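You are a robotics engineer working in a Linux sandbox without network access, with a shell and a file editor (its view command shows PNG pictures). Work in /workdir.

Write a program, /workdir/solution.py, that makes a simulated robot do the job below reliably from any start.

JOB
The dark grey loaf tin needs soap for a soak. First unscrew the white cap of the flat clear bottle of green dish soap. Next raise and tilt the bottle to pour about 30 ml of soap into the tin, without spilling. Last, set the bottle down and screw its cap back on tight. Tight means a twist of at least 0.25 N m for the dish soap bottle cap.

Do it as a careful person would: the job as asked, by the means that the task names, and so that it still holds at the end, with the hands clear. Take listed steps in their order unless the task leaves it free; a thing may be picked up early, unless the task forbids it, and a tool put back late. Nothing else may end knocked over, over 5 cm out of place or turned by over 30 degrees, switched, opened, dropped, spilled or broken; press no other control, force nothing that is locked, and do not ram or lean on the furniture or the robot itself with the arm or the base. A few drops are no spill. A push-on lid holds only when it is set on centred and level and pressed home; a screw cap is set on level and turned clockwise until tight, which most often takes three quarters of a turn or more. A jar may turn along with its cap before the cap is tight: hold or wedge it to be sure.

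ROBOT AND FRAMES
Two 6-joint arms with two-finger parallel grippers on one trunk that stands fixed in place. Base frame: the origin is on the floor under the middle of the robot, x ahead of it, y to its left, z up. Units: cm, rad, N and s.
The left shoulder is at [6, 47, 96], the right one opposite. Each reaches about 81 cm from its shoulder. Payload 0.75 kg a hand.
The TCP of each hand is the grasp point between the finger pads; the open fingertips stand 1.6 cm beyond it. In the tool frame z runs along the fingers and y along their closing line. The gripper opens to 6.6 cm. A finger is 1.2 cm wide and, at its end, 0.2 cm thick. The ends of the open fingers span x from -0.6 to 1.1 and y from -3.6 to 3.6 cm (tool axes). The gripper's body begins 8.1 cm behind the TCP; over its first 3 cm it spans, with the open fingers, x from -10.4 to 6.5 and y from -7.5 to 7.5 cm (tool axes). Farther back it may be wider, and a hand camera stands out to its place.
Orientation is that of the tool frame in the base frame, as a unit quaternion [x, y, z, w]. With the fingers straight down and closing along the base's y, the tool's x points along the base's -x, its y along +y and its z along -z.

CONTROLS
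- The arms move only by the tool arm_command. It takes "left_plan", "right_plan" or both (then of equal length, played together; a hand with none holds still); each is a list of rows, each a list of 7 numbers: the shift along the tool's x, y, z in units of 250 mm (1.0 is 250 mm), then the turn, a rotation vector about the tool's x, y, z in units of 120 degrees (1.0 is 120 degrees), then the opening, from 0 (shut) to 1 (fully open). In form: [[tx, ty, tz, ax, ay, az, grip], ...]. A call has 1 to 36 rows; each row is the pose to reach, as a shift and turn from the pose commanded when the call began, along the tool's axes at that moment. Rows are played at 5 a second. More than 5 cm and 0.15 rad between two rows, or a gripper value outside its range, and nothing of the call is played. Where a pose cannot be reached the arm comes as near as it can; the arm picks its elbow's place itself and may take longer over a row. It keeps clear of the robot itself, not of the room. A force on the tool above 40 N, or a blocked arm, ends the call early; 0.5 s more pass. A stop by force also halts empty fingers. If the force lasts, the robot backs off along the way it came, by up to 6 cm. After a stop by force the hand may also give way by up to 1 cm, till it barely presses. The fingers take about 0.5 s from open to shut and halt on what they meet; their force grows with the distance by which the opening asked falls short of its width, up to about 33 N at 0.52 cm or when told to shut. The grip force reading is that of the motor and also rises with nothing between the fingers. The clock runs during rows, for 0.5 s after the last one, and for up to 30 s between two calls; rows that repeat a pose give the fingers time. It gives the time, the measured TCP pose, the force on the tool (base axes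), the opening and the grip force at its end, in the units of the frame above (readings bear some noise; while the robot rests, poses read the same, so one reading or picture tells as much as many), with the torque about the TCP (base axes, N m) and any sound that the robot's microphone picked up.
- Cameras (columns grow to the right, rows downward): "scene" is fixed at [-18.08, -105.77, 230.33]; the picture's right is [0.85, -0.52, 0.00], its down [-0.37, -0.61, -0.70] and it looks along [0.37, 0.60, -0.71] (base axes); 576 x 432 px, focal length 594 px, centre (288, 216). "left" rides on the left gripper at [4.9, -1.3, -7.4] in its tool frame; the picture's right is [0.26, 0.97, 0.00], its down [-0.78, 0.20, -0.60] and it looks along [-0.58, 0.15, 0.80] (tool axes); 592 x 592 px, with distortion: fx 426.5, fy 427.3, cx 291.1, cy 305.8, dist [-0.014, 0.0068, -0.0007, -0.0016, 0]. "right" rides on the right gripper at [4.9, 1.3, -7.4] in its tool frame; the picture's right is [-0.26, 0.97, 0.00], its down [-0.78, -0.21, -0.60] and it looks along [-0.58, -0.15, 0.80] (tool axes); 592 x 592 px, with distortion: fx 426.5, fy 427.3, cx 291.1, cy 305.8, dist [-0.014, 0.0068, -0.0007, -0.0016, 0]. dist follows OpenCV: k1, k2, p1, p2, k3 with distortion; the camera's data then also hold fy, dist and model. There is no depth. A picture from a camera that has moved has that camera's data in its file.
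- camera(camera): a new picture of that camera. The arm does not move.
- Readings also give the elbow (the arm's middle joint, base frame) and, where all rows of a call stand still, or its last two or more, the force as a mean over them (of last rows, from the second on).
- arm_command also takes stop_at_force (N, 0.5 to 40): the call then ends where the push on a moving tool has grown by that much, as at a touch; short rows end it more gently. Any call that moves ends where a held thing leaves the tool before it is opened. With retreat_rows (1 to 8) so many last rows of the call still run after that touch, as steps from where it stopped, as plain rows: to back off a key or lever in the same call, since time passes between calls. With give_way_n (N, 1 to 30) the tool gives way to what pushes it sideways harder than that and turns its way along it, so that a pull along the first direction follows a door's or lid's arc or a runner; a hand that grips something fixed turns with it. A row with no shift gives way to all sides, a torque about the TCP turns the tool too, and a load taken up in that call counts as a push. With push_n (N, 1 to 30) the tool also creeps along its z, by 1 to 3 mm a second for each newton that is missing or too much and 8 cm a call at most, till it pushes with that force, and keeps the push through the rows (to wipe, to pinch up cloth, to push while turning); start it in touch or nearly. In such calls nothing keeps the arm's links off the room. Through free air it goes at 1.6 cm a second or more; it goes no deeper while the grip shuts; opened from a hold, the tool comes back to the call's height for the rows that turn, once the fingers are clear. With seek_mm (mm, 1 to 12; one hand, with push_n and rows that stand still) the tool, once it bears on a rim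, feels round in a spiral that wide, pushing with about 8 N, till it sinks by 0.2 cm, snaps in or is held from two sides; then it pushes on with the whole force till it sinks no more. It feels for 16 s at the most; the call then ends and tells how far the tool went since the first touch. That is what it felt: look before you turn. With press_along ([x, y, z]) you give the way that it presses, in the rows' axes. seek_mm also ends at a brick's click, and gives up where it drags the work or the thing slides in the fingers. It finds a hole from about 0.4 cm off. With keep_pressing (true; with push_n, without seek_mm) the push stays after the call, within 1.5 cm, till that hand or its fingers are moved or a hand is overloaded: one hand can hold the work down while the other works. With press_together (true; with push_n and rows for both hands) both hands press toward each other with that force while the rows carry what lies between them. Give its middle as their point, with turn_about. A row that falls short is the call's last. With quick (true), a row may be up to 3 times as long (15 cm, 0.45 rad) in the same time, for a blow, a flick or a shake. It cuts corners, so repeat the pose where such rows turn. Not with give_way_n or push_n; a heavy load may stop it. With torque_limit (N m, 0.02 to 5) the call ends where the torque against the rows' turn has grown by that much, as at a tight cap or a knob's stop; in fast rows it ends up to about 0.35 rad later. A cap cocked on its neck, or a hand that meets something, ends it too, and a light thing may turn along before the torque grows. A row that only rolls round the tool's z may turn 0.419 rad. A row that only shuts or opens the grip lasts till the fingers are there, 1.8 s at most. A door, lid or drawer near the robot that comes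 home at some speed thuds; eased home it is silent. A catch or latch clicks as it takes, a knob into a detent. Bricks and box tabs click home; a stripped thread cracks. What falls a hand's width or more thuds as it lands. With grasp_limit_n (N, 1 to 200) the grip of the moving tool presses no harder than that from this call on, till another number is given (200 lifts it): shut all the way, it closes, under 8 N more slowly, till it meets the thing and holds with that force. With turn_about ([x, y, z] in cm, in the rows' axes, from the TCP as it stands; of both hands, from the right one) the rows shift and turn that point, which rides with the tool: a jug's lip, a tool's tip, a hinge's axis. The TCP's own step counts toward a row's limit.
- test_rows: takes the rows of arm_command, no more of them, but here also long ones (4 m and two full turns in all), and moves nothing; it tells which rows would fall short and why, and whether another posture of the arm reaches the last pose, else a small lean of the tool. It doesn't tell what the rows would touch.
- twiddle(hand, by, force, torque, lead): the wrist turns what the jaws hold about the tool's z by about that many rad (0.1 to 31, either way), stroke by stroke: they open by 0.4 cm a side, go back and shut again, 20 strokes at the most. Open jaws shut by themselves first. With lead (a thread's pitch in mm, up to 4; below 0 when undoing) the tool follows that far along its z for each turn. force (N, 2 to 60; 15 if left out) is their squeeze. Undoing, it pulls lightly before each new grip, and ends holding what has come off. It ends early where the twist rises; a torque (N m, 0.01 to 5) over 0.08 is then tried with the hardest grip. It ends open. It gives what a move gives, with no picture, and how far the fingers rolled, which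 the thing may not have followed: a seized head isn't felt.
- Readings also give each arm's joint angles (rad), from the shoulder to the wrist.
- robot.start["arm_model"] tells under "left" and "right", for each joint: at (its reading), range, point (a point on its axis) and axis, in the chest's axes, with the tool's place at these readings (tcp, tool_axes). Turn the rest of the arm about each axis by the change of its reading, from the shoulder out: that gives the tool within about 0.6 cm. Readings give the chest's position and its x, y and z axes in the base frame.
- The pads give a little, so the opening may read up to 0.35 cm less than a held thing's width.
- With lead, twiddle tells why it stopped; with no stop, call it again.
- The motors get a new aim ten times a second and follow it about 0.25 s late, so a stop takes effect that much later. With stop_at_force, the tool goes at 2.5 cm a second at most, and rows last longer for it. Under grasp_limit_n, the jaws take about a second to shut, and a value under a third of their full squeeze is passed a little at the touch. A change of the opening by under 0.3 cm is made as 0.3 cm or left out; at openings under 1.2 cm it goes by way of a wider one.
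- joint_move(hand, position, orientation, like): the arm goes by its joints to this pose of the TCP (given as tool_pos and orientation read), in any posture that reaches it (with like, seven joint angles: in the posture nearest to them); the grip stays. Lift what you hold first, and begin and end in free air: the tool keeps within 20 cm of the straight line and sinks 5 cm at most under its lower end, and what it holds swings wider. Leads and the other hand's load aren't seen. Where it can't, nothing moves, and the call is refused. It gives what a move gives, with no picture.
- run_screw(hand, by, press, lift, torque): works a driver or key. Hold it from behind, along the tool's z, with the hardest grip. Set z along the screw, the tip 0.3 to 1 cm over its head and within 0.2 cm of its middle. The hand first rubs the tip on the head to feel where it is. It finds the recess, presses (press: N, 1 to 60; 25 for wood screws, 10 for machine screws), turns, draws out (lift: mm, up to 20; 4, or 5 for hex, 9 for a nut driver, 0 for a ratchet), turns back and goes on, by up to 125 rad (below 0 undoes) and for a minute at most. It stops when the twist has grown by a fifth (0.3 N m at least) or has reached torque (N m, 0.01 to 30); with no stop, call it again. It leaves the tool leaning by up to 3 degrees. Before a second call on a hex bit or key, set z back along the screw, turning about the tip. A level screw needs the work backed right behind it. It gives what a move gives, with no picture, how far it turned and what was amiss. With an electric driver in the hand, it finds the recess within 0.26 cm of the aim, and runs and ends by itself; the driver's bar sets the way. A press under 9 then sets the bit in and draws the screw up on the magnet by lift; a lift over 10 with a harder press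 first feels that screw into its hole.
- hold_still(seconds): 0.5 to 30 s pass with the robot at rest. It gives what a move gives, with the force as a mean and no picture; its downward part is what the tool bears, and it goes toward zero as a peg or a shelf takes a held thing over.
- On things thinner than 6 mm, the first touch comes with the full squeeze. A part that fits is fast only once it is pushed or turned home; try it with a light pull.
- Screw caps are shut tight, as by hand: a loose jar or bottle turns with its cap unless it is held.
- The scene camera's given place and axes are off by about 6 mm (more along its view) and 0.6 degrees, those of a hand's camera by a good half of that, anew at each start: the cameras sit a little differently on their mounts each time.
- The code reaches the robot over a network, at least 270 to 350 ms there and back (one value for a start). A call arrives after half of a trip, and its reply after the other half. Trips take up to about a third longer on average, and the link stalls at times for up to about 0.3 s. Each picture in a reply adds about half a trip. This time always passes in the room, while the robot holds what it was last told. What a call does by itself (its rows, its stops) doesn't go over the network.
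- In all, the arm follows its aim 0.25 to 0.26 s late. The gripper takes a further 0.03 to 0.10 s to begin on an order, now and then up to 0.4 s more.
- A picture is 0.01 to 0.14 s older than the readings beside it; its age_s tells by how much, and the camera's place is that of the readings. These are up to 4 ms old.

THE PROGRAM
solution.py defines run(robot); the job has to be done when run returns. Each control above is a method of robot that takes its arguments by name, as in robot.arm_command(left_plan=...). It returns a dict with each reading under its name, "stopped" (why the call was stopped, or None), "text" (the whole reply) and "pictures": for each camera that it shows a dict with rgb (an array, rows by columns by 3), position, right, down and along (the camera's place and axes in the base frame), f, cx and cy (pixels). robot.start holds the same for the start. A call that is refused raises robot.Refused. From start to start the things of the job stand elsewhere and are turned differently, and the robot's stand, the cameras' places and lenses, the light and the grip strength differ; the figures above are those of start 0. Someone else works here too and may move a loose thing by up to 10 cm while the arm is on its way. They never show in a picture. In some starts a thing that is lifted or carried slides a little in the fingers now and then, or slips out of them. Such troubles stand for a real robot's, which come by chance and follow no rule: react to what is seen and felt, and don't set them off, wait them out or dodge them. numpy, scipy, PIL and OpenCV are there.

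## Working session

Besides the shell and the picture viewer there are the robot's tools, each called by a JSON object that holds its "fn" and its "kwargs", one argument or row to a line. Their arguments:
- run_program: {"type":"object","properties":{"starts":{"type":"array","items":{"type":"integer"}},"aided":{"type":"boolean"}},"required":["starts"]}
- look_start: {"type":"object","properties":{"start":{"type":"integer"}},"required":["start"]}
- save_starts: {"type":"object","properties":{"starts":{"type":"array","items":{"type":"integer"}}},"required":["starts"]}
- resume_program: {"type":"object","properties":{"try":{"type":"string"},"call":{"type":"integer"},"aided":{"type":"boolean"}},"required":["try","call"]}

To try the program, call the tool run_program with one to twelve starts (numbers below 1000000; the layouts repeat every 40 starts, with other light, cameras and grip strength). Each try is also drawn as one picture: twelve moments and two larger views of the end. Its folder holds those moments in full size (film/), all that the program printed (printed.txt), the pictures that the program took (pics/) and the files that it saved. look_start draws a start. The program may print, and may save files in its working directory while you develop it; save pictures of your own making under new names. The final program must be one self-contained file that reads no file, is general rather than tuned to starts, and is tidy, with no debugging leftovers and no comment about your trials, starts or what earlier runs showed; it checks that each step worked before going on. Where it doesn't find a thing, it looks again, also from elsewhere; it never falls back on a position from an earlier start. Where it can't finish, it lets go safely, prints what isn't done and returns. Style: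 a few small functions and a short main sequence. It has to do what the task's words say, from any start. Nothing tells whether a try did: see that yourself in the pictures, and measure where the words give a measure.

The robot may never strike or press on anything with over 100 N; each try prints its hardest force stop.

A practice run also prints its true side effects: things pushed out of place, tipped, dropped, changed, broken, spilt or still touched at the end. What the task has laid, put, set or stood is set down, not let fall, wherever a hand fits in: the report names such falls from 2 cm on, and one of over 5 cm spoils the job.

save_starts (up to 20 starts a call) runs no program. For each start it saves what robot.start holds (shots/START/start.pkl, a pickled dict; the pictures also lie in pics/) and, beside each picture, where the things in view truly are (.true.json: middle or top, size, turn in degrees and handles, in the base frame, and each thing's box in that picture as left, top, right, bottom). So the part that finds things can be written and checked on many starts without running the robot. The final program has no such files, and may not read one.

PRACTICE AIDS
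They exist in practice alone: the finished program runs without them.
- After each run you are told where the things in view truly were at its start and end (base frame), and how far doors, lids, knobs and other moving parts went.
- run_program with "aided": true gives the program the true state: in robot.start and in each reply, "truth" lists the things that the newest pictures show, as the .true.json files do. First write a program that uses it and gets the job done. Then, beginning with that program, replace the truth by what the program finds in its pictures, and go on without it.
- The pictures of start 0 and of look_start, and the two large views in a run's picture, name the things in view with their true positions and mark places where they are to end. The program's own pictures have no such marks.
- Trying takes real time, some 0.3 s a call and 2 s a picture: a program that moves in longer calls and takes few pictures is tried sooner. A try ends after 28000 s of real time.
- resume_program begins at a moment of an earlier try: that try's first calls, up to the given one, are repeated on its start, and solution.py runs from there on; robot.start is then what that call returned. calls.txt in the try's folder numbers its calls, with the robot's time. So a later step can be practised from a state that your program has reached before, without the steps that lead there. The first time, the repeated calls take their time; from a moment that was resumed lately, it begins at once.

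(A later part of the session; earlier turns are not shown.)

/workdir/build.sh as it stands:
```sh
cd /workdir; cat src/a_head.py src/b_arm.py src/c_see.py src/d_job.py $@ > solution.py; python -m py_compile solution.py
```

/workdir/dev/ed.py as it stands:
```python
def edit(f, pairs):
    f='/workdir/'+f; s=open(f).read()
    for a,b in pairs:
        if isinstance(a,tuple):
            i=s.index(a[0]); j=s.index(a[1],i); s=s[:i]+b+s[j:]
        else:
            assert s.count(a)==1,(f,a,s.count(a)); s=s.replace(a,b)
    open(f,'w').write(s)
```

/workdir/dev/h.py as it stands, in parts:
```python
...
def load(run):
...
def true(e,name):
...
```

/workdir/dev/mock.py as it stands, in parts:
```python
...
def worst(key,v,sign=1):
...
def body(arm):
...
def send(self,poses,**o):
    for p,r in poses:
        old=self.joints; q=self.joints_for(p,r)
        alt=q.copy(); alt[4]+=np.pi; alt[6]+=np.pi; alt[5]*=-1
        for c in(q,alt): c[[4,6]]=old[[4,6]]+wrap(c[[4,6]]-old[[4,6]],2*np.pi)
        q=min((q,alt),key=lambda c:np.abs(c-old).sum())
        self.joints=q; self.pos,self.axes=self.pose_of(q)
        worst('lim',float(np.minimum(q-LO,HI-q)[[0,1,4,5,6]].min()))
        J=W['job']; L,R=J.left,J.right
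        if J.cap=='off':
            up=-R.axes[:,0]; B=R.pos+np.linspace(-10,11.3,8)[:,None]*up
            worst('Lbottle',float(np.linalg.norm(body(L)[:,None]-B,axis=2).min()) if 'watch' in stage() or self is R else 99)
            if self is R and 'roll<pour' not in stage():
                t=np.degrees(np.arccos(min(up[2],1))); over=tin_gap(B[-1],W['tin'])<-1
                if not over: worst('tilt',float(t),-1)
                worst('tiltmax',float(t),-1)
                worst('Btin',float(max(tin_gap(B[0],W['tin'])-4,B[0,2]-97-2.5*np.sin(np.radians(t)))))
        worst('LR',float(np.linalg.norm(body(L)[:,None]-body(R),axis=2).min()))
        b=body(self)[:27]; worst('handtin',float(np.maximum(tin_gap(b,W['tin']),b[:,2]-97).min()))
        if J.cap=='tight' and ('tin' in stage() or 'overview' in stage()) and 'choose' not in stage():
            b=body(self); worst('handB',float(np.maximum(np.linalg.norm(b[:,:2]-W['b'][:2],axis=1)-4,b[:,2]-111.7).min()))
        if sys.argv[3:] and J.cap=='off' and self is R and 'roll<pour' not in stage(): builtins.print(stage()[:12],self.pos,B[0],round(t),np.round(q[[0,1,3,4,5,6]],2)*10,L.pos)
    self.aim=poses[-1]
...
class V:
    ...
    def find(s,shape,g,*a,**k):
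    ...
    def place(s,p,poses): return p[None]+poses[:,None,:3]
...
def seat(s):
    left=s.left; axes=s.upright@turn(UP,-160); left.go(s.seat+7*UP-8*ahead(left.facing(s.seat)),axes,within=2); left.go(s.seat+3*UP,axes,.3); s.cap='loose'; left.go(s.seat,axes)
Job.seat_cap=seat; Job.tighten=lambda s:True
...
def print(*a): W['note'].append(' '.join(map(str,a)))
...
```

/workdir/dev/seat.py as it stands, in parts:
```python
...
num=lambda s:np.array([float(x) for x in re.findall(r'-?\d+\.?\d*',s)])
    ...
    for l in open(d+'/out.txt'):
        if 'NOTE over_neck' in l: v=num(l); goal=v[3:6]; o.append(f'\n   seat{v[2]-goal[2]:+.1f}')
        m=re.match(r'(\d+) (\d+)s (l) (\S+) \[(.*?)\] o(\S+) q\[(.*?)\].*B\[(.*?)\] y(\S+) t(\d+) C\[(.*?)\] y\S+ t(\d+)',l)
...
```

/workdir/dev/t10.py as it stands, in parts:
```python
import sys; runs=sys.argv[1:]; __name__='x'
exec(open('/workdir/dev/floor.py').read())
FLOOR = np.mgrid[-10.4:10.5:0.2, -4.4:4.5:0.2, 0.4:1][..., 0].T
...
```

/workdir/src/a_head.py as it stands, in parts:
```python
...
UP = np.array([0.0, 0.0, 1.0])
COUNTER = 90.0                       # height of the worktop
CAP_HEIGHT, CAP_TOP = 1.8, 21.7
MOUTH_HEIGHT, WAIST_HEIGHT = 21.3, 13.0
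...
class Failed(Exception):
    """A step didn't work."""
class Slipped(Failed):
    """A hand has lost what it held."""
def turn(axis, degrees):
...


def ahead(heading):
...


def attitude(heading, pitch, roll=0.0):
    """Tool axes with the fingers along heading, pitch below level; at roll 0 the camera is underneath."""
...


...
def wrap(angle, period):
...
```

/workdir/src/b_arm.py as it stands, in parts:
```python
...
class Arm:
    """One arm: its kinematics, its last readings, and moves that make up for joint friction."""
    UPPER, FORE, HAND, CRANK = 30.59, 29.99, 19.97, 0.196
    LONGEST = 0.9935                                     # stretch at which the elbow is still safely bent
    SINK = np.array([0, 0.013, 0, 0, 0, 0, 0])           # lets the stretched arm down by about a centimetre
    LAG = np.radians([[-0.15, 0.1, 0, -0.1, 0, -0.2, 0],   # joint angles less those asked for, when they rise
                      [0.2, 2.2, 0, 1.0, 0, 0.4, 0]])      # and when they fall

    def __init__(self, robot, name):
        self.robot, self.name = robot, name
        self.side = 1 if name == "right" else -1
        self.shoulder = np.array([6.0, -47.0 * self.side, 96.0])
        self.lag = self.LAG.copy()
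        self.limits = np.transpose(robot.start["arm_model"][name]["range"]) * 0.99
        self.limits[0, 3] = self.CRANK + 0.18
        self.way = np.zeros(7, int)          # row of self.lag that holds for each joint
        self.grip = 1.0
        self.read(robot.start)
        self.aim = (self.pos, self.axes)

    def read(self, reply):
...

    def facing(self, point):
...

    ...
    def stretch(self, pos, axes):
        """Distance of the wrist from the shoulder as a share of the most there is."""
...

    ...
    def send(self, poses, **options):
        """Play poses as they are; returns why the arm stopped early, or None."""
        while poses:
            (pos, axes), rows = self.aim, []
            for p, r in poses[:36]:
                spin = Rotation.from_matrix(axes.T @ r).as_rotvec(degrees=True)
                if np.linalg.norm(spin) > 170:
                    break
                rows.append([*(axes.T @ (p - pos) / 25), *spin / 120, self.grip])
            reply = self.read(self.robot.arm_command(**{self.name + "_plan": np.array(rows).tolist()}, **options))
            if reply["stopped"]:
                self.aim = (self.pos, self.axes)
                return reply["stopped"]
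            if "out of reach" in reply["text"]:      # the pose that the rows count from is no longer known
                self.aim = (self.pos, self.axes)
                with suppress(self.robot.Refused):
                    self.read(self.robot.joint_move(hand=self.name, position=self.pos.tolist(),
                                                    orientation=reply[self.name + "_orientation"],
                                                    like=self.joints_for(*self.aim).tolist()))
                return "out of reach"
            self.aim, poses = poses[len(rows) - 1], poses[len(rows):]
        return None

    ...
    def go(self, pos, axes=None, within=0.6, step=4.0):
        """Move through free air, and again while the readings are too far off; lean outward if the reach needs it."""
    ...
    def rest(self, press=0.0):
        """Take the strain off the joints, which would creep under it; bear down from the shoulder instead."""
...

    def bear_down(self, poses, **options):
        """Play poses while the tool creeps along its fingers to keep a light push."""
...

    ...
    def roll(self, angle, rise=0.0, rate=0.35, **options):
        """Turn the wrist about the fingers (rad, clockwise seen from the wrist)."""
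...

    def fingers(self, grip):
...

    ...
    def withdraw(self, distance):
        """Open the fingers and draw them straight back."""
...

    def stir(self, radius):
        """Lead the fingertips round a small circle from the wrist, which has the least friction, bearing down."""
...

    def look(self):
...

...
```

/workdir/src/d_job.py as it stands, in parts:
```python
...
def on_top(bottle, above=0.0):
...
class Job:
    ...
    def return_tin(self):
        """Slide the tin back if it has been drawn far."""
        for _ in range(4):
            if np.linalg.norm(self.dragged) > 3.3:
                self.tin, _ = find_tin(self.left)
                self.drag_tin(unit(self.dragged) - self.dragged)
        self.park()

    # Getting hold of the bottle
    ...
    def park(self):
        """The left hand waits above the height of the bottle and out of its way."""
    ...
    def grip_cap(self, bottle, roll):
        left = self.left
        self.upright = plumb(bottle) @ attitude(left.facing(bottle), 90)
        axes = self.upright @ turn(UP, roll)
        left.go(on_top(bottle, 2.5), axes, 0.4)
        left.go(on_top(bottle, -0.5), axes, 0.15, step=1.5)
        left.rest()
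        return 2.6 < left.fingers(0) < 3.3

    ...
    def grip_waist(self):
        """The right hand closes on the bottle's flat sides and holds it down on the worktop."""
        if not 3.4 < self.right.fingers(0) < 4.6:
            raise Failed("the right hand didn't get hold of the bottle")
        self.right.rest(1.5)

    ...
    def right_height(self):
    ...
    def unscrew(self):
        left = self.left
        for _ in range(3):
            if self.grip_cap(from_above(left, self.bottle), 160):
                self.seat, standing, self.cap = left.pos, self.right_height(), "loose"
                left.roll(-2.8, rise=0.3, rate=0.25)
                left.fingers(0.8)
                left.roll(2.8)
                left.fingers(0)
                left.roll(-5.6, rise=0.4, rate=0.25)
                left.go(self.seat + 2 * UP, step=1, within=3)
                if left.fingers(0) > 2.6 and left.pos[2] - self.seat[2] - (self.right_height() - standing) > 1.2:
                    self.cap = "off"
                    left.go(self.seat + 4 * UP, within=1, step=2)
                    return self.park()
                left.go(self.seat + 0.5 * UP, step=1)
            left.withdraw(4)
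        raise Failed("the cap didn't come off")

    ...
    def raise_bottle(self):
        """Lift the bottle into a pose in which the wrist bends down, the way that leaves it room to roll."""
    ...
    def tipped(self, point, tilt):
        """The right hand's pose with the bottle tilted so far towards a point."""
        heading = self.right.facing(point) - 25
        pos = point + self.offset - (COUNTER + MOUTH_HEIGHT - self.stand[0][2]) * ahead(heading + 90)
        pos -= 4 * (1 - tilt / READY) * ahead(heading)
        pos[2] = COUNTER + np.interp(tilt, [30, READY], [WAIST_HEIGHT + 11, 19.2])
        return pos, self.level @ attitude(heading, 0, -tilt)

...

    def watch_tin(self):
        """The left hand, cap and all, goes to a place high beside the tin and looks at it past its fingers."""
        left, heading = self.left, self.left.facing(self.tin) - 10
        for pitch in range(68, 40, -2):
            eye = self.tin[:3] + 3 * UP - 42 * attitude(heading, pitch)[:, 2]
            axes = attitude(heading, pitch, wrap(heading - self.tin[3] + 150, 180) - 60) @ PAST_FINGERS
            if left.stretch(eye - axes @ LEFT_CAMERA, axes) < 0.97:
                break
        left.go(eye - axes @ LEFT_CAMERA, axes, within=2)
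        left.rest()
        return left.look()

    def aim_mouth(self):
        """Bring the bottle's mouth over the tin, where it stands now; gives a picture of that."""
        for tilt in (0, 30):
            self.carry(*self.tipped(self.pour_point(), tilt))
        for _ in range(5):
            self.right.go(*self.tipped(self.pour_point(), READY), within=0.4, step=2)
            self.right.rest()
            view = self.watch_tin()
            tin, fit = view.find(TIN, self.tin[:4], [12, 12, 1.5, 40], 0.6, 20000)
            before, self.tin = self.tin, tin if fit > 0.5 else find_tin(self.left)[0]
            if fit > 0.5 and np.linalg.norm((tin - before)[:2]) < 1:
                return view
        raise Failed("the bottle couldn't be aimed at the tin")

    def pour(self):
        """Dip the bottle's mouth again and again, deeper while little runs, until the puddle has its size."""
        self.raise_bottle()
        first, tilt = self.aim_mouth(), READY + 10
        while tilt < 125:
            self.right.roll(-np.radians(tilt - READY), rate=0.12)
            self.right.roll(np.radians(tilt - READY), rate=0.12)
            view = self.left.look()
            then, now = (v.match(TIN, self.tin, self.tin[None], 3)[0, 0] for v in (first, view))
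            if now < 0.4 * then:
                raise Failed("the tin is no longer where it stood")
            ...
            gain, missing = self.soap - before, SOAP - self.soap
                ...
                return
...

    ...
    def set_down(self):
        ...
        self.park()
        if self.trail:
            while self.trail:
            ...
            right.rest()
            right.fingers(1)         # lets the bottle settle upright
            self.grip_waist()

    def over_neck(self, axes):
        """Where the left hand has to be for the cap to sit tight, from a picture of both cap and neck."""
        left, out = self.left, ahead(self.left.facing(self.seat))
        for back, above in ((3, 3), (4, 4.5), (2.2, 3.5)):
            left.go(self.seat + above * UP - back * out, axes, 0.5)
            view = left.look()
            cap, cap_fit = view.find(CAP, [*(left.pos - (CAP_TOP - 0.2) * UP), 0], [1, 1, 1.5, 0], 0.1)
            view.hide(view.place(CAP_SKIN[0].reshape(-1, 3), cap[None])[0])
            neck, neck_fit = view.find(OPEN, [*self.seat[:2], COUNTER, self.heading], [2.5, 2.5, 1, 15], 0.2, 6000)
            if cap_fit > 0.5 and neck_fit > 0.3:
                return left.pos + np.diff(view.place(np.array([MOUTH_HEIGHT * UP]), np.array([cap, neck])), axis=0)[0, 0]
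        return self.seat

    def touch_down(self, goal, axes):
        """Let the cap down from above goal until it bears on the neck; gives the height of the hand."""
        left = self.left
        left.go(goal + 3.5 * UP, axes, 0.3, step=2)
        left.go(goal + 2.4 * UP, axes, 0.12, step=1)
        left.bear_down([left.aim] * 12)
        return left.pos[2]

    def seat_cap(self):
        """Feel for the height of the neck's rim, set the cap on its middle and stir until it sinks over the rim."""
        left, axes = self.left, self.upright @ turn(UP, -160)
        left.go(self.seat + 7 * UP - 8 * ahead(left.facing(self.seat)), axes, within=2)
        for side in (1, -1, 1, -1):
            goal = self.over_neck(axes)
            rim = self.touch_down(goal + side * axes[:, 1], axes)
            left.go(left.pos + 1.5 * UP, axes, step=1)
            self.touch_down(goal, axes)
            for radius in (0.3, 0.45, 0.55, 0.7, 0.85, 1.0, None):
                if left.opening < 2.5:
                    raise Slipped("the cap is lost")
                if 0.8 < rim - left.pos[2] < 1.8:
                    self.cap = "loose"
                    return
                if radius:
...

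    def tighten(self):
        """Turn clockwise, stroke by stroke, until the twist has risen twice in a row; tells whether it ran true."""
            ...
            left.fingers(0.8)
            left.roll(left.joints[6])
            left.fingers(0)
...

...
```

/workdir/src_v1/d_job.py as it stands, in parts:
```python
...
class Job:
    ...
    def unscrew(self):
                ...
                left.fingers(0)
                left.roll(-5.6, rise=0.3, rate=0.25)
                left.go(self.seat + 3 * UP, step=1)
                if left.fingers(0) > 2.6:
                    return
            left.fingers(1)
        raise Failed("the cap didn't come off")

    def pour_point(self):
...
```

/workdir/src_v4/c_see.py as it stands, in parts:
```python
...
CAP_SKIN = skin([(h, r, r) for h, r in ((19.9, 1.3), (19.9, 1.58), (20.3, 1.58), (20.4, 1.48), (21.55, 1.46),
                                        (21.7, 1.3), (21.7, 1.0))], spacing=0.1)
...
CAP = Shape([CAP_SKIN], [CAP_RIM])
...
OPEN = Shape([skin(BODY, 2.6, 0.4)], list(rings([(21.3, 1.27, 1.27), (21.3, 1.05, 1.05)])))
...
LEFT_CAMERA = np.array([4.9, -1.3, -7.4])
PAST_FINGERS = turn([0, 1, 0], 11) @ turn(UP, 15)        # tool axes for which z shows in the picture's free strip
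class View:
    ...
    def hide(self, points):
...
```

```bash
cd /workdir && cat > /tmp/e.py <<'E'
import sys; sys.path.insert(0,'/workdir/dev')
from ed import edit
edit('src/b_arm.py',[
(("    LAG = np.radians","\n    def __init__"),
"""    LAG = np.radians([[0, -0.1, 0, -0.35, 0, 0, 0],      # joint angles less those asked for, when they rise
                      [0.3, 1.9, 0, 0.45, 0, 0.5, 0]])   # and when they fall
"""),
("""            if reply["stopped"]:
                self.aim = (self.pos, self.axes)
""","""            if reply["stopped"]:
                self.aim, self.lag = (self.pos, self.axes), self.LAG.copy()
"""),
("""                self.aim = (self.pos, self.axes)
                with suppress""","""                self.aim, self.lag = (self.pos, self.axes), self.LAG.copy()
                with suppress"""),
])
edit('src/d_job.py',[
("on_top(bottle, -0.5)","on_top(bottle, -1.1)"),
("if not 3.4 < self.right.fingers(0)","if not 3.2 < self.right.fingers(0)"),
(("                left.roll(-2.8, rise=0.3","            left.withdraw(4)"),
"""                left.roll(-5.6, rise=0.3, rate=0.25)
                left.go(self.seat + 3 * UP, step=1, within=3)
                if left.fingers(0) > 2.6 and left.pos[2] - self.seat[2] - (self.right_height() - standing) > 1.2:
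                    self.cap = "off"
                    return left.go(self.seat + 5 * UP, within=1.5, step=2)
                left.go(self.seat + 0.5 * UP, step=1)
"""),
("(COUNTER + MOUTH_HEIGHT - self.stand[0][2]) * ahead(heading + 90)","(MOUTH_HEIGHT - WAIST_HEIGHT + 0.8) * ahead(heading + 90)"),
("""        self.raise_bottle()
        first""","""        self.watch_tin()
        self.raise_bottle()
        first"""),
("""        self.park()
        if self.trail:""","""        if self.trail:"""),
("""            right.fingers(1)         # lets the bottle settle upright
""","""            sunk_in = np.clip(3 * (3.8 - right.opening), 0, 1.2)     # the bottle's thickest part is behind the pads
            right.fingers(1)
            right.go(right.pos - sunk_in * right.axes[:, 2], step=1)
"""),
(("    def over_neck(self, axes):","    def tighten"),
'''    def over_neck(self, axes):
        """Where the left hand has to be for the cap to sit tight, and how far the fingertips stand out beyond the cap."""
        left, out = self.left, ahead(self.left.facing(self.seat))
        for back, above in ((3, 3.5), (4, 5), (2.2, 4)):
            left.go(self.seat + above * UP - back * out, axes, 0.6)
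            view = left.look()
            cap, cap_fit = view.find(CAP, [*(left.pos - (CAP_TOP - 0.5) * UP), 0], [1, 1, 1.5, 0], 0.1)
            view.hide(view.place(CAP_SKIN[0].reshape(-1, 3), cap[None])[0])
            neck, neck_fit = view.find(OPEN, [*self.seat[:2], COUNTER, self.heading], [2.5, 2.5, 1, 15], 0.2, 6000)
            if cap_fit > 0.5 and neck_fit > 0.3:
                held, mouth = view.place(np.array([MOUTH_HEIGHT * UP]), np.array([cap, neck]))[:, 0]
                return left.pos + mouth - held, max(held[2] - left.pos[2] + 0.2, 0)
        return self.seat, 0.8

    def seat_cap(self):
        """Set the cap on the neck, and feel round with it until it sinks over the rim."""
        left, axes = self.left, self.upright @ turn(UP, -160)
        left.go(self.seat + 6.5 * UP - 3 * ahead(left.facing(self.seat)), axes, within=2)
        for _ in range(4):
            goal, tips = self.over_neck(axes)
            left.go(goal + 3.7 * UP, axes, 0.3)
            left.go(goal + 2.7 * UP, axes, 0.12, step=1)
            left.bear_down([left.aim] * 12)
            sunk = max(self.seat[2] + 0.8, goal[2] + 0.7, left.pos[2] - tips - 0.85)
            for radius in (0.3, 0.45, 0.55, 0.45, 0.7, 0.85, 1.0, None):
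                if left.opening < 2.5:
                    raise Slipped("the cap is lost")
                if goal[2] - 0.6 < left.pos[2] < sunk:
                    self.cap = "loose"
                    return
                if radius:
                    left.stir(radius)
            left.go(goal + 4 * UP, axes, 1, step=1)
        raise Failed("the cap didn't go onto the neck")

'''),
("left.roll(left.joints[6])","left.roll(left.joints[6], rise=min(self.seat[2] - left.pos[2], 0))"),
])
s=open('/workdir/dev/mock.py').read()
s=s.replace("left.go(s.seat+7*UP-8*ahead(left.facing(s.seat)),axes,within=2)","left.go(s.seat+6.5*UP-3*ahead(left.facing(s.seat)),axes,within=2)")
open('/workdir/dev/mock.py','w').write(s)
s=open('/workdir/dev/seat.py').read()
s=s.replace("seat{v[2]-goal[2]:+.1f}","seat{v[2]-goal[2]:+.1f} tips{v[-1]:.1f}").replace("v=num(l);","v=num(l.replace('float64',''));")
open('/workdir/dev/seat.py','w').write(s)
E
python /tmp/e.py && sh build.sh dev/hook.py && python dev/mock.py 1 2 | tail -8 | cut -c1-200;  python dev/mock.py 2 6 | tail -8 | cut -c1-200
```

```text
LR [(2.23, 17, 'from_above<unscrew<open_bottle'), (2.57, 14, 'from_above<unscrew<open_bottle'), (2.57, 19, 'grip_cap<unscrew<open_bottle')]
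handtin [(2.25, 39, 'roll<pour'), (2.3, 18, 'roll<pour'), (2.31, 31, 'roll<pour')]
handB [(2.56, 17, 'drag_tin<drag<return_tin'), (14.67, 18, 'overview<find_bottle<fetch<fetch<open_bottle'), (15.09, 39, 'overview<find_bottle<fetch<fetch<open_bottle')]
Lbottle [(1.47, 24, 'watch_tin<pour'), (1.47, 29, 'watch_tin<pour'), (1.48, 9, 'watch_tin<pour')]
tilt [(31.52, 15, 'aim_mouth<pour'), (31.21, 37, 'aim_mouth<pour'), (31.21, 20, 'aim_mouth<pour')]
tiltmax [(70.0, 39, 'aim_mouth<pour'), (70.0, 38, 'aim_mouth<pour'), (70.0, 37, 'aim_mouth<pour')]
Btin [(3.15, 38, 'carry<raise_bottle<pour'), (3.39, 18, 'raise_bottle<pour'), (3.68, 0, 'carry<raise_bottle<pour')]
sight [(54.37, 16, 'find<aim_mouth<pour'), (56.25, 29, 'find<aim_mouth<pour'), (56.25, 39, 'find<aim_mouth<pour')]
LR [(2.16, 26, 'from_above<unscrew<open_bottle'), (2.63, 13, 'from_above<unscrew<open_bottle'), (2.82, 8, 'from_above<unscrew<open_bottle')]
handtin [(-0.51, 24, 'raise_bottle<pour'), (2.29, 4, 'roll<pour'), (2.29, 39, 'roll<pour')]
handB [(0.58, 17, 'drag_tin<drag<return_tin'), (6.79, 32, 'drag_tin<drag<return_tin'), (6.97, 20, 'drag_tin<drag<return_tin')]
Lbottle [(1.2, 20, 'watch_tin<pour'), (1.44, 15, 'watch_tin<pour'), (1.48, 39, 'watch_tin<pour')]
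tilt [(34.68, 33, 'aim_mouth<pour'), (34.68, 19, 'aim_mouth<pour'), (34.68, 12, 'aim_mouth<pour')]
tiltmax [(70.0, 39, 'aim_mouth<pour'), (70.0, 38, 'aim_mouth<pour'), (70.0, 37, 'aim_mouth<pour')]
Btin [(3.36, 17, 'carry<raise_bottle<pour'), (3.48, 27, 'carry<raise_bottle<pour'), (3.53, 26, 'rest<set_down<close_bottle')]
sight [(52.54, 29, 'find<aim_mouth<pour'), (54.4, 39, 'find<aim_mouth<pour'), (56.22, 16, 'find<aim_mouth<pour')]
```

```bash
cd /workdir && sed -i "s/if 'watch' in stage() or self is R else 99/if 'watch_tin<aim' in stage() or self is R else 99/; s/np.linspace(-10,11.3,8)/np.linspace(-13,8.3,12)/" dev/mock.py && python - <<'E'
s=open('/workdir/dev/mock.py').read()
s=s.replace("        worst('LR',","        if self is R and J.cap=='off': worst('LRpour',float(np.linalg.norm(body(L)[:,None]-body(R),axis=2).min()))\n        worst('LR',")
open('/workdir/dev/mock.py','w').write(s)
E
for a in "1 2" "2 6" "3 6"; do python dev/mock.py $a | grep -E "^(Lbottle|LRpour|Btin)" | cut -c1-200; done
```

```text
Lbottle [(4.26, 39, 'carry<aim_mouth<pour'), (5.81, 18, 'set_down<close_bottle'), (7.27, 16, 'set_down<close_bottle')]
Btin [(1.56, 39, 'carry<aim_mouth<pour'), (1.82, 4, 'carry<aim_mouth<pour'), (1.98, 31, 'carry<aim_mouth<pour')]
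LRpour [(4.61, 18, 'set_down<close_bottle'), (8.3, 39, 'carry<raise_bottle<pour'), (10.48, 6, 'carry<raise_bottle<pour')]
Lbottle [(4.82, 39, 'carry<aim_mouth<pour'), (5.81, 4, 'set_down<close_bottle'), (6.29, 24, 'set_down<close_bottle')]
Btin [(1.79, 39, 'carry<aim_mouth<pour'), (1.99, 24, 'carry<aim_mouth<pour'), (2.08, 1, 'carry<aim_mouth<pour')]
LRpour [(7.45, 24, 'carry<raise_bottle<pour'), (8.44, 4, 'set_down<close_bottle'), (9.09, 39, 'carry<aim_mouth<pour')]
Lbottle [(5.47, 39, 'carry<aim_mouth<pour'), (6.24, 18, 'carry<aim_mouth<pour'), (6.56, 24, 'set_down<close_bottle')]
Btin [(-0.36, 18, 'carry<raise_bottle<pour'), (1.95, 7, 'carry<aim_mouth<pour'), (2.01, 4, 'set_down<close_bottle')]
LRpour [(4.28, 18, 'set_down<close_bottle'), (9.21, 39, 'set_down<close_bottle'), (9.36, 24, 'set_down<close_bottle')]
```

```bash
cd /workdir && cat > /tmp/e.py <<'E'
import sys; sys.path.insert(0,'/workdir/dev')
from ed import edit
edit('src/d_job.py',[
(("    def watch_tin(self):","    def aim_mouth"),
'''    def watch_pose(self):
        """A pose high beside the tin from which the left hand, cap and all, sees it past its fingers."""
        left, heading = self.left, self.left.facing(self.tin) - 10
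        for pitch in range(68, 40, -2):
            axes = attitude(heading, pitch, wrap(heading - self.tin[3] + 150, 180) - 60) @ PAST_FINGERS
            pos = self.tin[:3] + 3 * UP - 42 * attitude(heading, pitch)[:, 2] - axes @ LEFT_CAMERA
            if left.stretch(pos, axes) < 0.97:
                break
        return pos, axes

    def make_way(self):
        """The left hand keeps out of the bottle's way between the spot and the tin."""
        pos, axes = self.watch_pose()
        self.left.go(np.maximum(pos, [0, self.spot[1] + 11, 0]), axes, within=2)

'''),
("""            view = self.watch_tin()
""","""            self.left.go(*self.watch_pose(), within=2)
            self.left.rest()
            view = self.left.look()
"""),
("""        self.watch_tin()
        self.raise""","""        self.make_way()
        self.raise"""),
("""        if self.trail:
""","""        if self.trail:
            self.make_way()
"""),
])
E
python /tmp/e.py; sed -i "s/'watch_tin<aim' in stage()/'aim_mouth' in stage()/" dev/mock.py; for a in "1 2" "2 6" "3 6"; do python dev/mock.py $a | grep -E "^(Lbottle|LRpour|lim)" | cut -c1-200; done; sh build.sh dev/hook.py
```

```text
lim [(0.03, 10, 'overview<find_bottle<fetch<fetch<open_bottle'), (0.03, 13, 'overview<find_bottle<fetch<fetch<open_bottle'), (0.03, 38, 'overview<find_tin<pull_tin')]
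Lbottle [(7.1, 18, 'set_down<close_bottle'), (9.4, 38, 'carry<raise_bottle<pour'), (10.13, 24, 'set_down<close_bottle')]
LRpour [(10.5, 18, 'carry<aim_mouth<pour'), (11.73, 7, 'roll<pour'), (12.44, 26, 'set_down<close_bottle')]
lim [(0.03, 10, 'overview<find_bottle<fetch<fetch<open_bottle'), (0.03, 13, 'overview<find_bottle<fetch<fetch<open_bottle'), (0.03, 38, 'overview<find_tin<pull_tin')]
Lbottle [(9.08, 26, 'carry<raise_bottle<pour'), (9.28, 16, 'set_down<close_bottle'), (9.85, 27, 'set_down<close_bottle')]
LRpour [(11.34, 26, 'roll<pour'), (11.47, 6, 'roll<pour'), (11.55, 16, 'carry<raise_bottle<pour')]
lim [(0.03, 10, 'overview<find_bottle<fetch<fetch<open_bottle'), (0.03, 13, 'overview<find_bottle<fetch<fetch<open_bottle'), (0.03, 38, 'overview<find_tin<pull_tin')]
Lbottle [(6.32, 18, 'carry<aim_mouth<pour'), (9.98, 5, 'set_down<close_bottle'), (10.72, 24, 'set_down<close_bottle')]
LRpour [(3.92, 18, 'set_down<close_bottle'), (11.23, 8, 'set_down<close_bottle'), (11.51, 26, 'carry<aim_mouth<pour')]
```

```bash
cd /workdir && python dev/mock.py 3 0 18 | cut -c1-140 | awk 'NR%4==1' | head -24; python - <<'E'
import json
for n in (18,39,4,24,38):
    T={t['name']:t for t in json.load(open(f'/workdir/shots/{n}/pics/000_scene.true.json'))['things']}
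    print(n,T['loaf tin']['centre'],T['loaf tin']['yaw'],T['dish brush']['centre'][0]-7)
E
```

```text
raise_bottle [ 31.   21.5 102.7] [31.  21.5 89.7] 0 [12.2  7.6 11.8  0.  -3.6 -0. ] [ 40.8  32.5 123.8]
carry<raise_ [ 31.   21.5 104.9] [31.  21.5 91.9] 0 [12.2  7.3 11.6  0.  -3.2 -0. ] [ 40.8  32.5 123.8]
carry<raise_ [ 31.   21.5 110.6] [31.  21.5 97.6] 0 [12.2  6.8 10.7  0.  -1.7 -0. ] [ 40.8  32.5 123.8]
carry<raise_ [ 30.4  19.9 113.3] [ 30.1  19.  100.4] 5 [12.2  5.8 10.8  0.  -0.1 -0. ] [ 40.8  32.5 123.8]
carry<raise_ [ 28.7  15.3 117.8] [ 27.6  12.3 105.2] 14 [12.2  3.9 11.3 -0.   3.   0. ] [ 40.8  32.5 123.8]
carry<aim_mo [ 29.7  14.7 117.4] [ 28.4  11.5 104.9] 16 [12.1  3.9 11.3 -0.7  3.2  0.7] [ 40.8  32.5 123.8]
carry<aim_mo [ 34.1  13.4 115.4] [ 32.3   9.9 103. ] 18 [11.7  4.2 11.3 -3.5  3.5  3.6] [ 40.8  32.5 123.8]
carry<aim_mo [ 40.8  10.8 113.5] [ 38.5   7.7 101. ] 17 [11.1  4.7 11.3 -7.9  3.9  8. ] [ 40.8  32.5 123.8]
carry<aim_mo [ 47.1   7.6 113. ] [ 45.3   5.8 100.3] 11 [ 10.4   5.2  11.2 -12.5   4.3  12.7] [ 40.8  32.5 123.8]
carry<aim_mo [ 51.2   5.4 113.6] [ 50.5   4.8 100.6] 4 [  9.9   5.6  11.2 -16.2   4.7  16.5] [ 40.8  32.5 123.8]
carry<aim_mo [ 52.8   4.5 114. ] [ 52.8   4.5 101. ] 0 [  9.6   5.8  11.1 -18.    4.9  18.3] [ 40.8  32.5 123.8]
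carry<aim_mo [ 53.2   4.7 114. ] [ 54.    3.2 101.1] 8 [  9.6   6.   10.9 -17.9   4.8  16.9] [ 40.8  32.5 123.8]
carry<aim_mo [ 54.2   5.2 114. ] [ 56.9   0.1 102.4] 26 [  9.5   6.4  10.1 -17.4   4.7  12.9] [ 40.8  32.5 123.8]
aim_mouth<po [ 54.7   5.5 113.3] [ 58.3  -1.2 102.8] 36 [  9.5   6.7   9.9 -17.5   4.6  11.4] [ 40.8  32.5 123.8]
aim_mouth<po [ 56.1   6.2 109.9] [ 61.6  -4.1 104.3] 64 [  9.3   7.5   9.5 -18.4   4.6   7.5] [ 40.8  32.5 123.8]
set_down<clo [ 56.2   6.2 110.2] [ 62.   -4.4 105.4] 68 [  9.3   7.5   9.5 -18.6   4.6   6.9] [ 40.8  32.5 123.8]
set_down<clo [ 55.    5.6 112.8] [ 59.1  -2.1 103.2] 42 [  9.4   6.8   9.8 -17.7   4.6  10.5] [ 40.8  32.5 123.8]
set_down<clo [ 54.3   5.3 114. ] [ 57.3  -0.3 102.6] 29 [  9.5   6.5  10.  -17.3   4.6  12.4] [ 40.8  32.5 123.8]
set_down<clo [ 53.5   4.8 114. ] [ 54.8   2.4 101.3] 12 [  9.6   6.1  10.7 -17.8   4.8  15.8] [ 40.8  32.5 123.8]
set_down<clo [ 52.9   4.5 114. ] [ 52.9   4.5 101. ] 0 [  9.6   5.8  11.1 -18.1   4.9  18.4] [ 40.8  32.5 123.8]
set_down<clo [ 51.8   5.1 113.7] [ 51.3   4.6 100.7] 3 [  9.8   5.7  11.2 -16.9   4.8  17.2] [ 40.8  32.5 123.8]
set_down<clo [ 48.4   7.  113.1] [ 46.8   5.4 100.3] 10 [ 10.3   5.3  11.2 -13.6   4.4  13.8] [ 40.8  32.5 123.8]
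set_down<clo [ 42.5  10.  113.2] [ 40.2   7.2 100.7] 16 [10.9  4.8 11.2 -9.1  4.   9.2] [ 40.8  32.5 123.8]
set_down<clo [ 35.7  12.9 114.8] [ 33.7   9.4 102.5] 18 [11.6  4.3 11.3 -4.5  3.6  4.6] [ 40.8  32.5 123.8]
18 [52.1, 14.4, 93.5] 15.0 25.0
39 [52.0, -0.6, 93.5] 89.0 25.0
4 [53.1, 8.1, 93.5] -80.0 25.0
24 [50.2, 12.9, 93.5] 2.0 25.0Traceback (most recent call last):
  File "<stdin>", line 4, in <module>
KeyError: 'dish brush'
```

```bash
cd /workdir && sed -i 's/\[0, self.spot\[1\] + 11, 0\]/[0, self.spot[1] + 14, 0]/' src/d_job.py; for a in "1 2" "2 6" "3 6"; do python dev/mock.py $a | grep -E "^(Lbottle|LRpour)" | cut -c1-200; done; sh build.sh dev/hook.py
```

```text
Lbottle [(9.44, 18, 'set_down<close_bottle'), (11.39, 38, 'set_down<close_bottle'), (11.51, 24, 'carry<raise_bottle<pour')]
LRpour [(11.73, 7, 'roll<pour'), (12.53, 35, 'roll<pour'), (12.95, 14, 'roll<pour')]
Lbottle [(11.16, 26, 'carry<raise_bottle<pour'), (11.51, 16, 'carry<raise_bottle<pour'), (11.98, 27, 'set_down<close_bottle')]
LRpour [(11.34, 26, 'roll<pour'), (11.47, 6, 'roll<pour'), (11.71, 16, 'roll<pour')]
Lbottle [(6.89, 18, 'set_down<close_bottle'), (11.4, 5, 'set_down<close_bottle'), (12.26, 21, 'set_down<close_bottle')]
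LRpour [(5.95, 18, 'set_down<close_bottle'), (11.36, 8, 'roll<pour'), (11.51, 26, 'carry<aim_mouth<pour')]
```

{"fn": "run_program", "kwargs": {
  "starts": [3,8,14,16,18,31,39,4,22,35],
  "aided": true
}}

```text
start 3: the program ran to its end; ended at 647 s after 123 calls; force stops 0; side effects: dish soap tipped; picture: runs/026_start3/film.png
truly, at the start (base frame, cm): dish soap bottle middle [67.7, -16.9, 100.7], turned 115.0 degrees; loaf tin middle [58.3, 18.2, 93.5], turned -7.0 degrees; dish brush middle [37.0, 75.0, 92.0], turned -90.0 degrees; porridge bowl middle [65.5, 38.5, 93.4], turned -90.0 degrees
truly, at the end (base frame, cm): dish soap bottle middle [37.0, 40.8, 93.8], turned 153.0 degrees; loaf tin middle [58.3, 18.2, 93.5], turned -7.0 degrees; dish soap bottle cap middle [41.1, 50.0, 93.6], turned 153.0 degrees; dish brush middle [37.0, 75.0, 92.0], turned -90.0 degrees
truly, parts that move: tap spout turns from 0 (shut) to -70 (open) degrees: 0 at the start, 0 to 0 on the way, 0 at the end; tap lever turns from 0 (shut) to 26 (open) degrees: 0 at the start, 0 to 0 on the way, 0 at the end; tap temperature collar turns from 0 (shut) to 88 (open) degrees: -0 at the start, -0 to -0 on the way, -0 at the end; top drawer slides from 0 (shut) to 420 (open) mm: 0 at the start, 0 to 0 on the way, 0 at the end
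Beginning again: the left hand doesn't see the bottle
Beginning again: the bottle is not to be seen
Beginning again: the bottle is not to be seen
Beginning again: the bottle is not to be seen
The job is not finished: the bottle is not to be seen
About 0 ml of 30 ml are in the tin; the cap is tight.

start 8: the program ran to its end; ended at 476 s after 217 calls; force stops 0; side effects: none; picture: runs/026_start8/film.png
truly, at the start (base frame, cm): dish soap bottle middle [46.6, -11.1, 100.7], turned 17.0 degrees; loaf tin middle [53.4, 16.1, 93.5], turned 94.0 degrees; dish brush middle [32.0, 75.0, 92.0], turned -90.0 degrees; porridge bowl middle [60.5, 38.5, 93.4], turned -90.0 degrees; dish soap bottle cap middle [46.6, -11.1, 110.8], turned 17.0 degrees; used fork middle [60.0, 51.0, 91.1], turned -6.0 degrees; mug of coffee middle [59.0, 66.5, 94.7], turned -120.0 degrees; greasy spoon middle [60.0, 56.0, 90.9], turned 3.0 degrees
truly, at the end (base frame, cm): dish soap bottle middle [30.9, 18.7, 100.7], turned 68.0 degrees; loaf tin middle [53.4, 16.1, 93.5], turned 94.0 degrees; dish soap bottle cap middle [30.9, 18.7, 110.8], turned 125.0 degrees; porridge bowl middle [60.5, 38.5, 93.4], turned -90.0 degrees
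truly, parts that move: top drawer slides from 0 (shut) to 420 (open) mm: 0 at the start, 0 to 0 on the way, 0 at the end; spray bottle trigger turns from 0 (shut) to 20 (open) degrees: -0 at the start, -0 to -0 on the way, -0 at the end; kettle switch turns from 0 (shut) to 14 (open) degrees: 0 at the start, 0 to 0 on the way, 0 at the end
About 29 ml of 30 ml are in the tin; the cap is tight.

start 14: the program ran to its end; ended at 486 s after 223 calls; force stops 0; side effects: none; picture: runs/026_start14/film.png
truly, at the start (base frame, cm): dish soap bottle middle [53.7, -13.3, 100.7], turned -65.0 degrees; loaf tin middle [51.3, 12.3, 93.5], turned -77.0 degrees; dish brush middle [32.0, 75.0, 92.0], turned -90.0 degrees; porridge bowl middle [60.5, 38.5, 93.4], turned -90.0 degrees; used fork middle [60.0, 51.0, 91.1], turned -6.0 degrees; dish soap bottle cap middle [53.7, -13.3, 110.8], turned -65.0 degrees; mug of coffee middle [59.0, 66.5, 94.7], turned -120.0 degrees; greasy spoon middle [60.0, 56.0, 90.9], turned 3.0 degrees
truly, at the end (base frame, cm): dish soap bottle middle [36.2, 19.3, 100.7], turned -116.0 degrees; loaf tin middle [51.3, 12.3, 93.5], turned -77.0 degrees; dish soap bottle cap middle [36.2, 19.3, 110.8], turned -10.0 degrees; top drawer middle [47.5, 13.4, 77.4], slid to 0.0 (shut 0.0, open 42.0); dish brush middle [32.0, 75.0, 92.0], turned -90.0 degrees; used mug middle [71.0, 1.5, 94.7], turned -140.0 degrees; porridge bowl middle [60.5, 38.5, 93.4], turned -90.0 degrees
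truly, parts that move: tap lever turns from 0 (shut) to 26 (open) degrees: 0 at the start, 0 to 0 on the way, 0 at the end; top drawer slides from 0 (shut) to 420 (open) mm: 0 at the start, 0 to 0 on the way, 0 at the end; tap temperature collar turns from 0 (shut) to 88 (open) degrees: -0 at the start, -0 to -0 on the way, -0 at the end; second drawer slides from 0 (shut) to 420 (open) mm: 0 at the start, 0 to 0 on the way, 0 at the end; kettle switch turns from 0 (shut) to 14 (open) degrees: 0 at the start, 0 to 0 on the way, 0 at the end; spray bottle trigger turns from 0 (shut) to 20 (open) degrees: -0 at the start, -0 to -0 on the way, -0 at the end
About 29 ml of 30 ml are in the tin; the cap is tight.

start 16: the program ran to its end; ended at 669 s after 297 calls; force stops 1, the hardest at 40 N; side effects: none; picture: runs/026_start16/film.png
truly, at the start (base frame, cm): dish soap bottle middle [69.1, -11.8, 100.7], turned -27.0 degrees; loaf tin middle [62.3, 14.7, 93.5], turned 73.0 degrees; dish brush middle [42.0, 80.0, 92.0], turned -90.0 degrees
truly, at the end (base frame, cm): dish soap bottle middle [38.9, 17.5, 100.7], turned 66.0 degrees; loaf tin middle [62.3, 14.7, 93.5], turned 73.0 degrees; dish soap bottle cap middle [38.9, 17.5, 110.8], turned 108.0 degrees; top drawer middle [57.5, 18.4, 77.4], slid to 0.0 (shut 0.0, open 42.0); dish brush middle [42.0, 80.0, 92.0], turned -90.0 degrees
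truly, parts that move: tap spout turns from 0 (shut) to -70 (open) degrees: 0 at the start, 0 to 0 on the way, 0 at the end; tap lever turns from 0 (shut) to 26 (open) degrees: 0 at the start, 0 to 0 on the way, 0 at the end; tap temperature collar turns from 0 (shut) to 88 (open) degrees: -0 at the start, -0 to -0 on the way, -0 at the end; top drawer slides from 0 (shut) to 420 (open) mm: 0 at the start, 0 to 0 on the way, 0 at the end; spray bottle trigger turns from 0 (shut) to 20 (open) degrees: -0 at the start, -0 to -0 on the way, -0 at the end; second drawer slides from 0 (shut) to 420 (open) mm: 0 at the start, 0 to 0 on the way, 0 at the end
About 28 ml of 30 ml are in the tin; the cap is tight.

start 18: the program ran to its end; ended at 490 s after 212 calls; force stops 0; side effects: none; picture: runs/026_start18/film.png
truly, at the start (base frame, cm): dish soap bottle middle [55.1, -20.2, 100.7], turned 110.0 degrees; loaf tin middle [52.1, 14.4, 93.5], turned 15.0 degrees; dish brush middle [32.0, 70.0, 92.0], turned -90.0 degrees; mug of coffee middle [59.0, 61.5, 94.7], turned -120.0 degrees; porridge bowl middle [60.5, 33.5, 93.4], turned -90.0 degrees; used fork middle [60.0, 46.0, 91.1], turned -6.0 degrees; greasy spoon middle [60.0, 51.0, 90.9], turned 3.0 degrees
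truly, at the end (base frame, cm): dish soap bottle middle [31.8, 20.7, 100.7], turned 70.0 degrees; loaf tin middle [52.1, 14.4, 93.5], turned 15.0 degrees; dish soap bottle cap middle [31.8, 20.7, 110.8], turned 164.0 degrees; top drawer middle [47.5, 8.4, 77.4], slid to 0.0 (shut 0.0, open 42.0); dish brush middle [32.0, 70.0, 92.0], turned -90.0 degrees; porridge bowl middle [60.5, 33.5, 93.4], turned -90.0 degrees
truly, parts that move: tap lever turns from 0 (shut) to 26 (open) degrees: 0 at the start, 0 to 0 on the way, 0 at the end; tap temperature collar turns from 0 (shut) to 88 (open) degrees: -0 at the start, -0 to -0 on the way, -0 at the end; top drawer slides from 0 (shut) to 420 (open) mm: 0 at the start, 0 to 0 on the way, 0 at the end; spray bottle trigger turns from 0 (shut) to 20 (open) degrees: -0 at the start, -0 to -0 on the way, -0 at the end; kettle switch turns from 0 (shut) to 14 (open) degrees: 0 at the start, 0 to 0 on the way, 0 at the end
About 28 ml of 30 ml are in the tin; the cap is tight.

start 31: the program ran to its end; ended at 460 s after 210 calls; force stops 0; side effects: none; picture: runs/026_start31/film.png
truly, at the start (base frame, cm): dish soap bottle middle [56.3, -23.2, 100.7], turned -172.0 degrees; loaf tin middle [50.5, 10.0, 93.5], turned 115.0 degrees; dish brush middle [32.0, 70.0, 92.0], turned -90.0 degrees; dish soap bottle cap middle [56.3, -23.2, 110.8], turned -172.0 degrees; mug of coffee middle [59.0, 61.5, 94.7], turned -120.0 degrees; porridge bowl middle [60.5, 33.5, 93.4], turned -90.0 degrees; used fork middle [60.0, 46.0, 91.1], turned -6.0 degrees; greasy spoon middle [60.0, 51.0, 90.9], turned 3.0 degrees
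truly, at the end (base frame, cm): dish soap bottle middle [30.1, 18.0, 100.7], turned -108.0 degrees; loaf tin middle [50.5, 10.0, 93.5], turned 115.0 degrees; dish soap bottle cap middle [30.1, 18.0, 110.8], turned -107.0 degrees
truly, parts that move: tap spout turns from 0 (shut) to -70 (open) degrees: 0 at the start, 0 to 0 on the way, 0 at the end; tap lever turns from 0 (shut) to 26 (open) degrees: 0 at the start, 0 to 0 on the way, 0 at the end; tap temperature collar turns from 0 (shut) to 88 (open) degrees: -0 at the start, -0 to -0 on the way, -0 at the end; top drawer slides from 0 (shut) to 420 (open) mm: 0 at the start, 0 to 0 on the way, 0 at the end; kettle lid turns from 0 (shut) to 82 (open) degrees: -0 at the start, -0 to -0 on the way, -0 at the end; kettle switch turns from 0 (shut) to 14 (open) degrees: 0 at the start, 0 to 0 on the way, 0 at the end
About 29 ml of 30 ml are in the tin; the cap is tight.

start 39: the program ran to its end; ended at 468 s after 211 calls; force stops 1, the hardest at 40 N; side effects: none; picture: runs/026_start39/film.png
truly, at the start (base frame, cm): dish soap bottle middle [56.1, -20.4, 100.7], turned 165.0 degrees; loaf tin middle [52.0, -0.6, 93.5], turned 89.0 degrees; dish brush middle [32.0, 60.0, 92.0], turned -90.0 degrees; dish soap bottle cap middle [56.1, -20.4, 110.8], turned 165.0 degrees; mug of coffee middle [59.0, 51.5, 94.7], turned -120.0 degrees; greasy spoon middle [60.0, 41.0, 90.9], turned 3.0 degrees; used fork middle [60.0, 36.0, 91.1], turned -6.0 degrees; porridge bowl middle [60.5, 23.5, 93.4], turned -90.0 degrees
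truly, at the end (base frame, cm): dish soap bottle middle [37.9, 19.4, 100.7], turned -115.0 degrees; loaf tin middle [54.2, -0.6, 93.5], turned 97.0 degrees; dish soap bottle cap middle [37.9, 19.4, 110.8], turned -74.0 degrees; porridge bowl middle [60.5, 23.5, 93.4], turned -90.0 degrees; used mug middle [71.0, -13.5, 94.7], turned -140.0 degrees
truly, parts that move: spray bottle trigger turns from 0 (shut) to 20 (open) degrees: -0 at the start, -0 to -0 on the way, -0 at the end; kettle switch turns from 0 (shut) to 14 (open) degrees: 0 at the start, 0 to 0 on the way, 0 at the end; top drawer slides from 0 (shut) to 420 (open) mm: 0 at the start, 0 to 0 on the way, 0 at the end; kettle lid turns from 0 (shut) to 82 (open) degrees: -0 at the start, -0 to -0 on the way, -0 at the end; dial turns from 0 (shut) to 355 (open) degrees: 0 at the start, 0 to 0 on the way, 0 at the end
About 29 ml of 30 ml are in the tin; the cap is tight.

start 4: the program ran to its end; ended at 501 s after 232 calls; force stops 0; side effects: none; picture: runs/026_start4/film.png
truly, at the start (base frame, cm): dish soap bottle middle [68.7, -18.0, 100.7], turned -29.0 degrees; loaf tin middle [53.1, 8.1, 93.5], turned -80.0 degrees; dish brush middle [32.0, 70.0, 92.0], turned -90.0 degrees; mug of coffee middle [59.0, 61.5, 94.7], turned -120.0 degrees; porridge bowl middle [60.5, 33.5, 93.4], turned -90.0 degrees; used fork middle [60.0, 46.0, 91.1], turned -6.0 degrees; greasy spoon middle [60.0, 51.0, 90.9], turned 3.0 degrees
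truly, at the end (base frame, cm): dish soap bottle middle [33.3, 19.6, 100.7], turned 66.0 degrees; loaf tin middle [53.1, 8.1, 93.5], turned -80.0 degrees; dish soap bottle cap middle [33.3, 19.6, 110.8], turned 144.0 degrees; porridge bowl middle [60.5, 33.5, 93.4], turned -90.0 degrees
truly, parts that move: tap spout turns from 0 (shut) to -70 (open) degrees: 0 at the start, 0 to 0 on the way, 0 at the end; tap lever turns from 0 (shut) to 26 (open) degrees: 0 at the start, 0 to 0 on the way, 0 at the end; tap temperature collar turns from 0 (shut) to 88 (open) degrees: -0 at the start, -0 to -0 on the way, -0 at the end; spray bottle trigger turns from 0 (shut) to 20 (open) degrees: -0 at the start, -0 to -0 on the way, -0 at the end; top drawer slides from 0 (shut) to 420 (open) mm: 0 at the start, 0 to 0 on the way, 0 at the end; kettle lid turns from 0 (shut) to 82 (open) degrees: -0 at the start, -0 to -0 on the way, -0 at the end
About 29 ml of 30 ml are in the tin; the cap is tight.

start 22: the program ran to its end; ended at 480 s after 222 calls; force stops 0; side effects: none; picture: runs/026_start22/film.png
truly, at the start (base frame, cm): dish soap bottle middle [56.8, -7.8, 100.7], turned -51.0 degrees; loaf tin middle [52.7, 16.1, 93.5], turned -83.0 degrees; porridge bowl middle [60.5, 48.5, 93.4], turned -90.0 degrees; dish brush middle [32.0, 85.0, 92.0], turned -90.0 degrees; used fork middle [60.0, 61.0, 91.1], turned -6.0 degrees
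truly, at the end (base frame, cm): dish soap bottle middle [34.9, 22.2, 100.7], turned 68.0 degrees; loaf tin middle [52.7, 16.1, 93.5], turned -83.0 degrees; dish soap bottle cap middle [34.9, 22.2, 110.8], turned 159.0 degrees; top drawer middle [47.5, 23.4, 77.4], slid to 0.0 (shut 0.0, open 42.0); porridge bowl middle [60.5, 48.5, 93.4], turned -90.0 degrees
truly, parts that move: tap spout turns from 0 (shut) to -70 (open) degrees: 0 at the start, 0 to 0 on the way, 0 at the end; tap lever turns from 0 (shut) to 26 (open) degrees: 0 at the start, 0 to 0 on the way, 0 at the end; tap temperature collar turns from 0 (shut) to 88 (open) degrees: -0 at the start, -0 to -0 on the way, -0 at the end; top drawer slides from 0 (shut) to 420 (open) mm: 0 at the start, 0 to 0 on the way, 0 at the end; second drawer slides from 0 (shut) to 420 (open) mm: 0 at the start, 0 to 0 on the way, 0 at the end; spray bottle trigger turns from 0 (shut) to 20 (open) degrees: -0 at the start, -0 to -0 on the way, -0 at the end
About 32 ml of 30 ml are in the tin; the cap is tight.

start 35: the program ran to its end; ended at 442 s after 198 calls; force stops 0; side effects: none; picture: runs/026_start35/film.png
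truly, at the start (base frame, cm): dish soap bottle middle [56.1, -10.4, 100.7], turned -106.0 degrees; loaf tin middle [55.0, 18.5, 93.5], turned 95.0 degrees; porridge bowl middle [60.5, 43.5, 93.4], turned -90.0 degrees; dish brush middle [32.0, 80.0, 92.0], turned -90.0 degrees; used fork middle [60.0, 56.0, 91.1], turned -6.0 degrees; greasy spoon middle [60.0, 61.0, 90.9], turned 3.0 degrees; mug of coffee middle [59.0, 71.5, 94.7], turned -120.0 degrees
truly, at the end (base frame, cm): dish soap bottle middle [29.7, 20.3, 100.7], turned -109.0 degrees; loaf tin middle [55.0, 18.5, 93.5], turned 95.0 degrees; dish soap bottle cap middle [29.7, 20.3, 110.8], turned -49.0 degrees; top drawer middle [47.5, 18.4, 77.4], slid to 0.0 (shut 0.0, open 42.0); porridge bowl middle [60.5, 43.5, 93.4], turned -90.0 degrees
truly, parts that move: tap lever turns from 0 (shut) to 26 (open) degrees: 0 at the start, 0 to 0 on the way, 0 at the end; tap spout turns from 0 (shut) to -70 (open) degrees: 0 at the start, 0 to 0 on the way, 0 at the end; tap temperature collar turns from 0 (shut) to 88 (open) degrees: -0 at the start, -0 to -0 on the way, -0 at the end; top drawer slides from 0 (shut) to 420 (open) mm: 0 at the start, 0 to 0 on the way, 0 at the end; kettle switch turns from 0 (shut) to 14 (open) degrees: 0 at the start, 0 to 0 on the way, 0 at the end; spray bottle trigger turns from 0 (shut) to 20 (open) degrees: -0 at the start, -0 to -0 on the way, -0 at the end
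About 28 ml of 30 ml are in the tin; the cap is tight.
```

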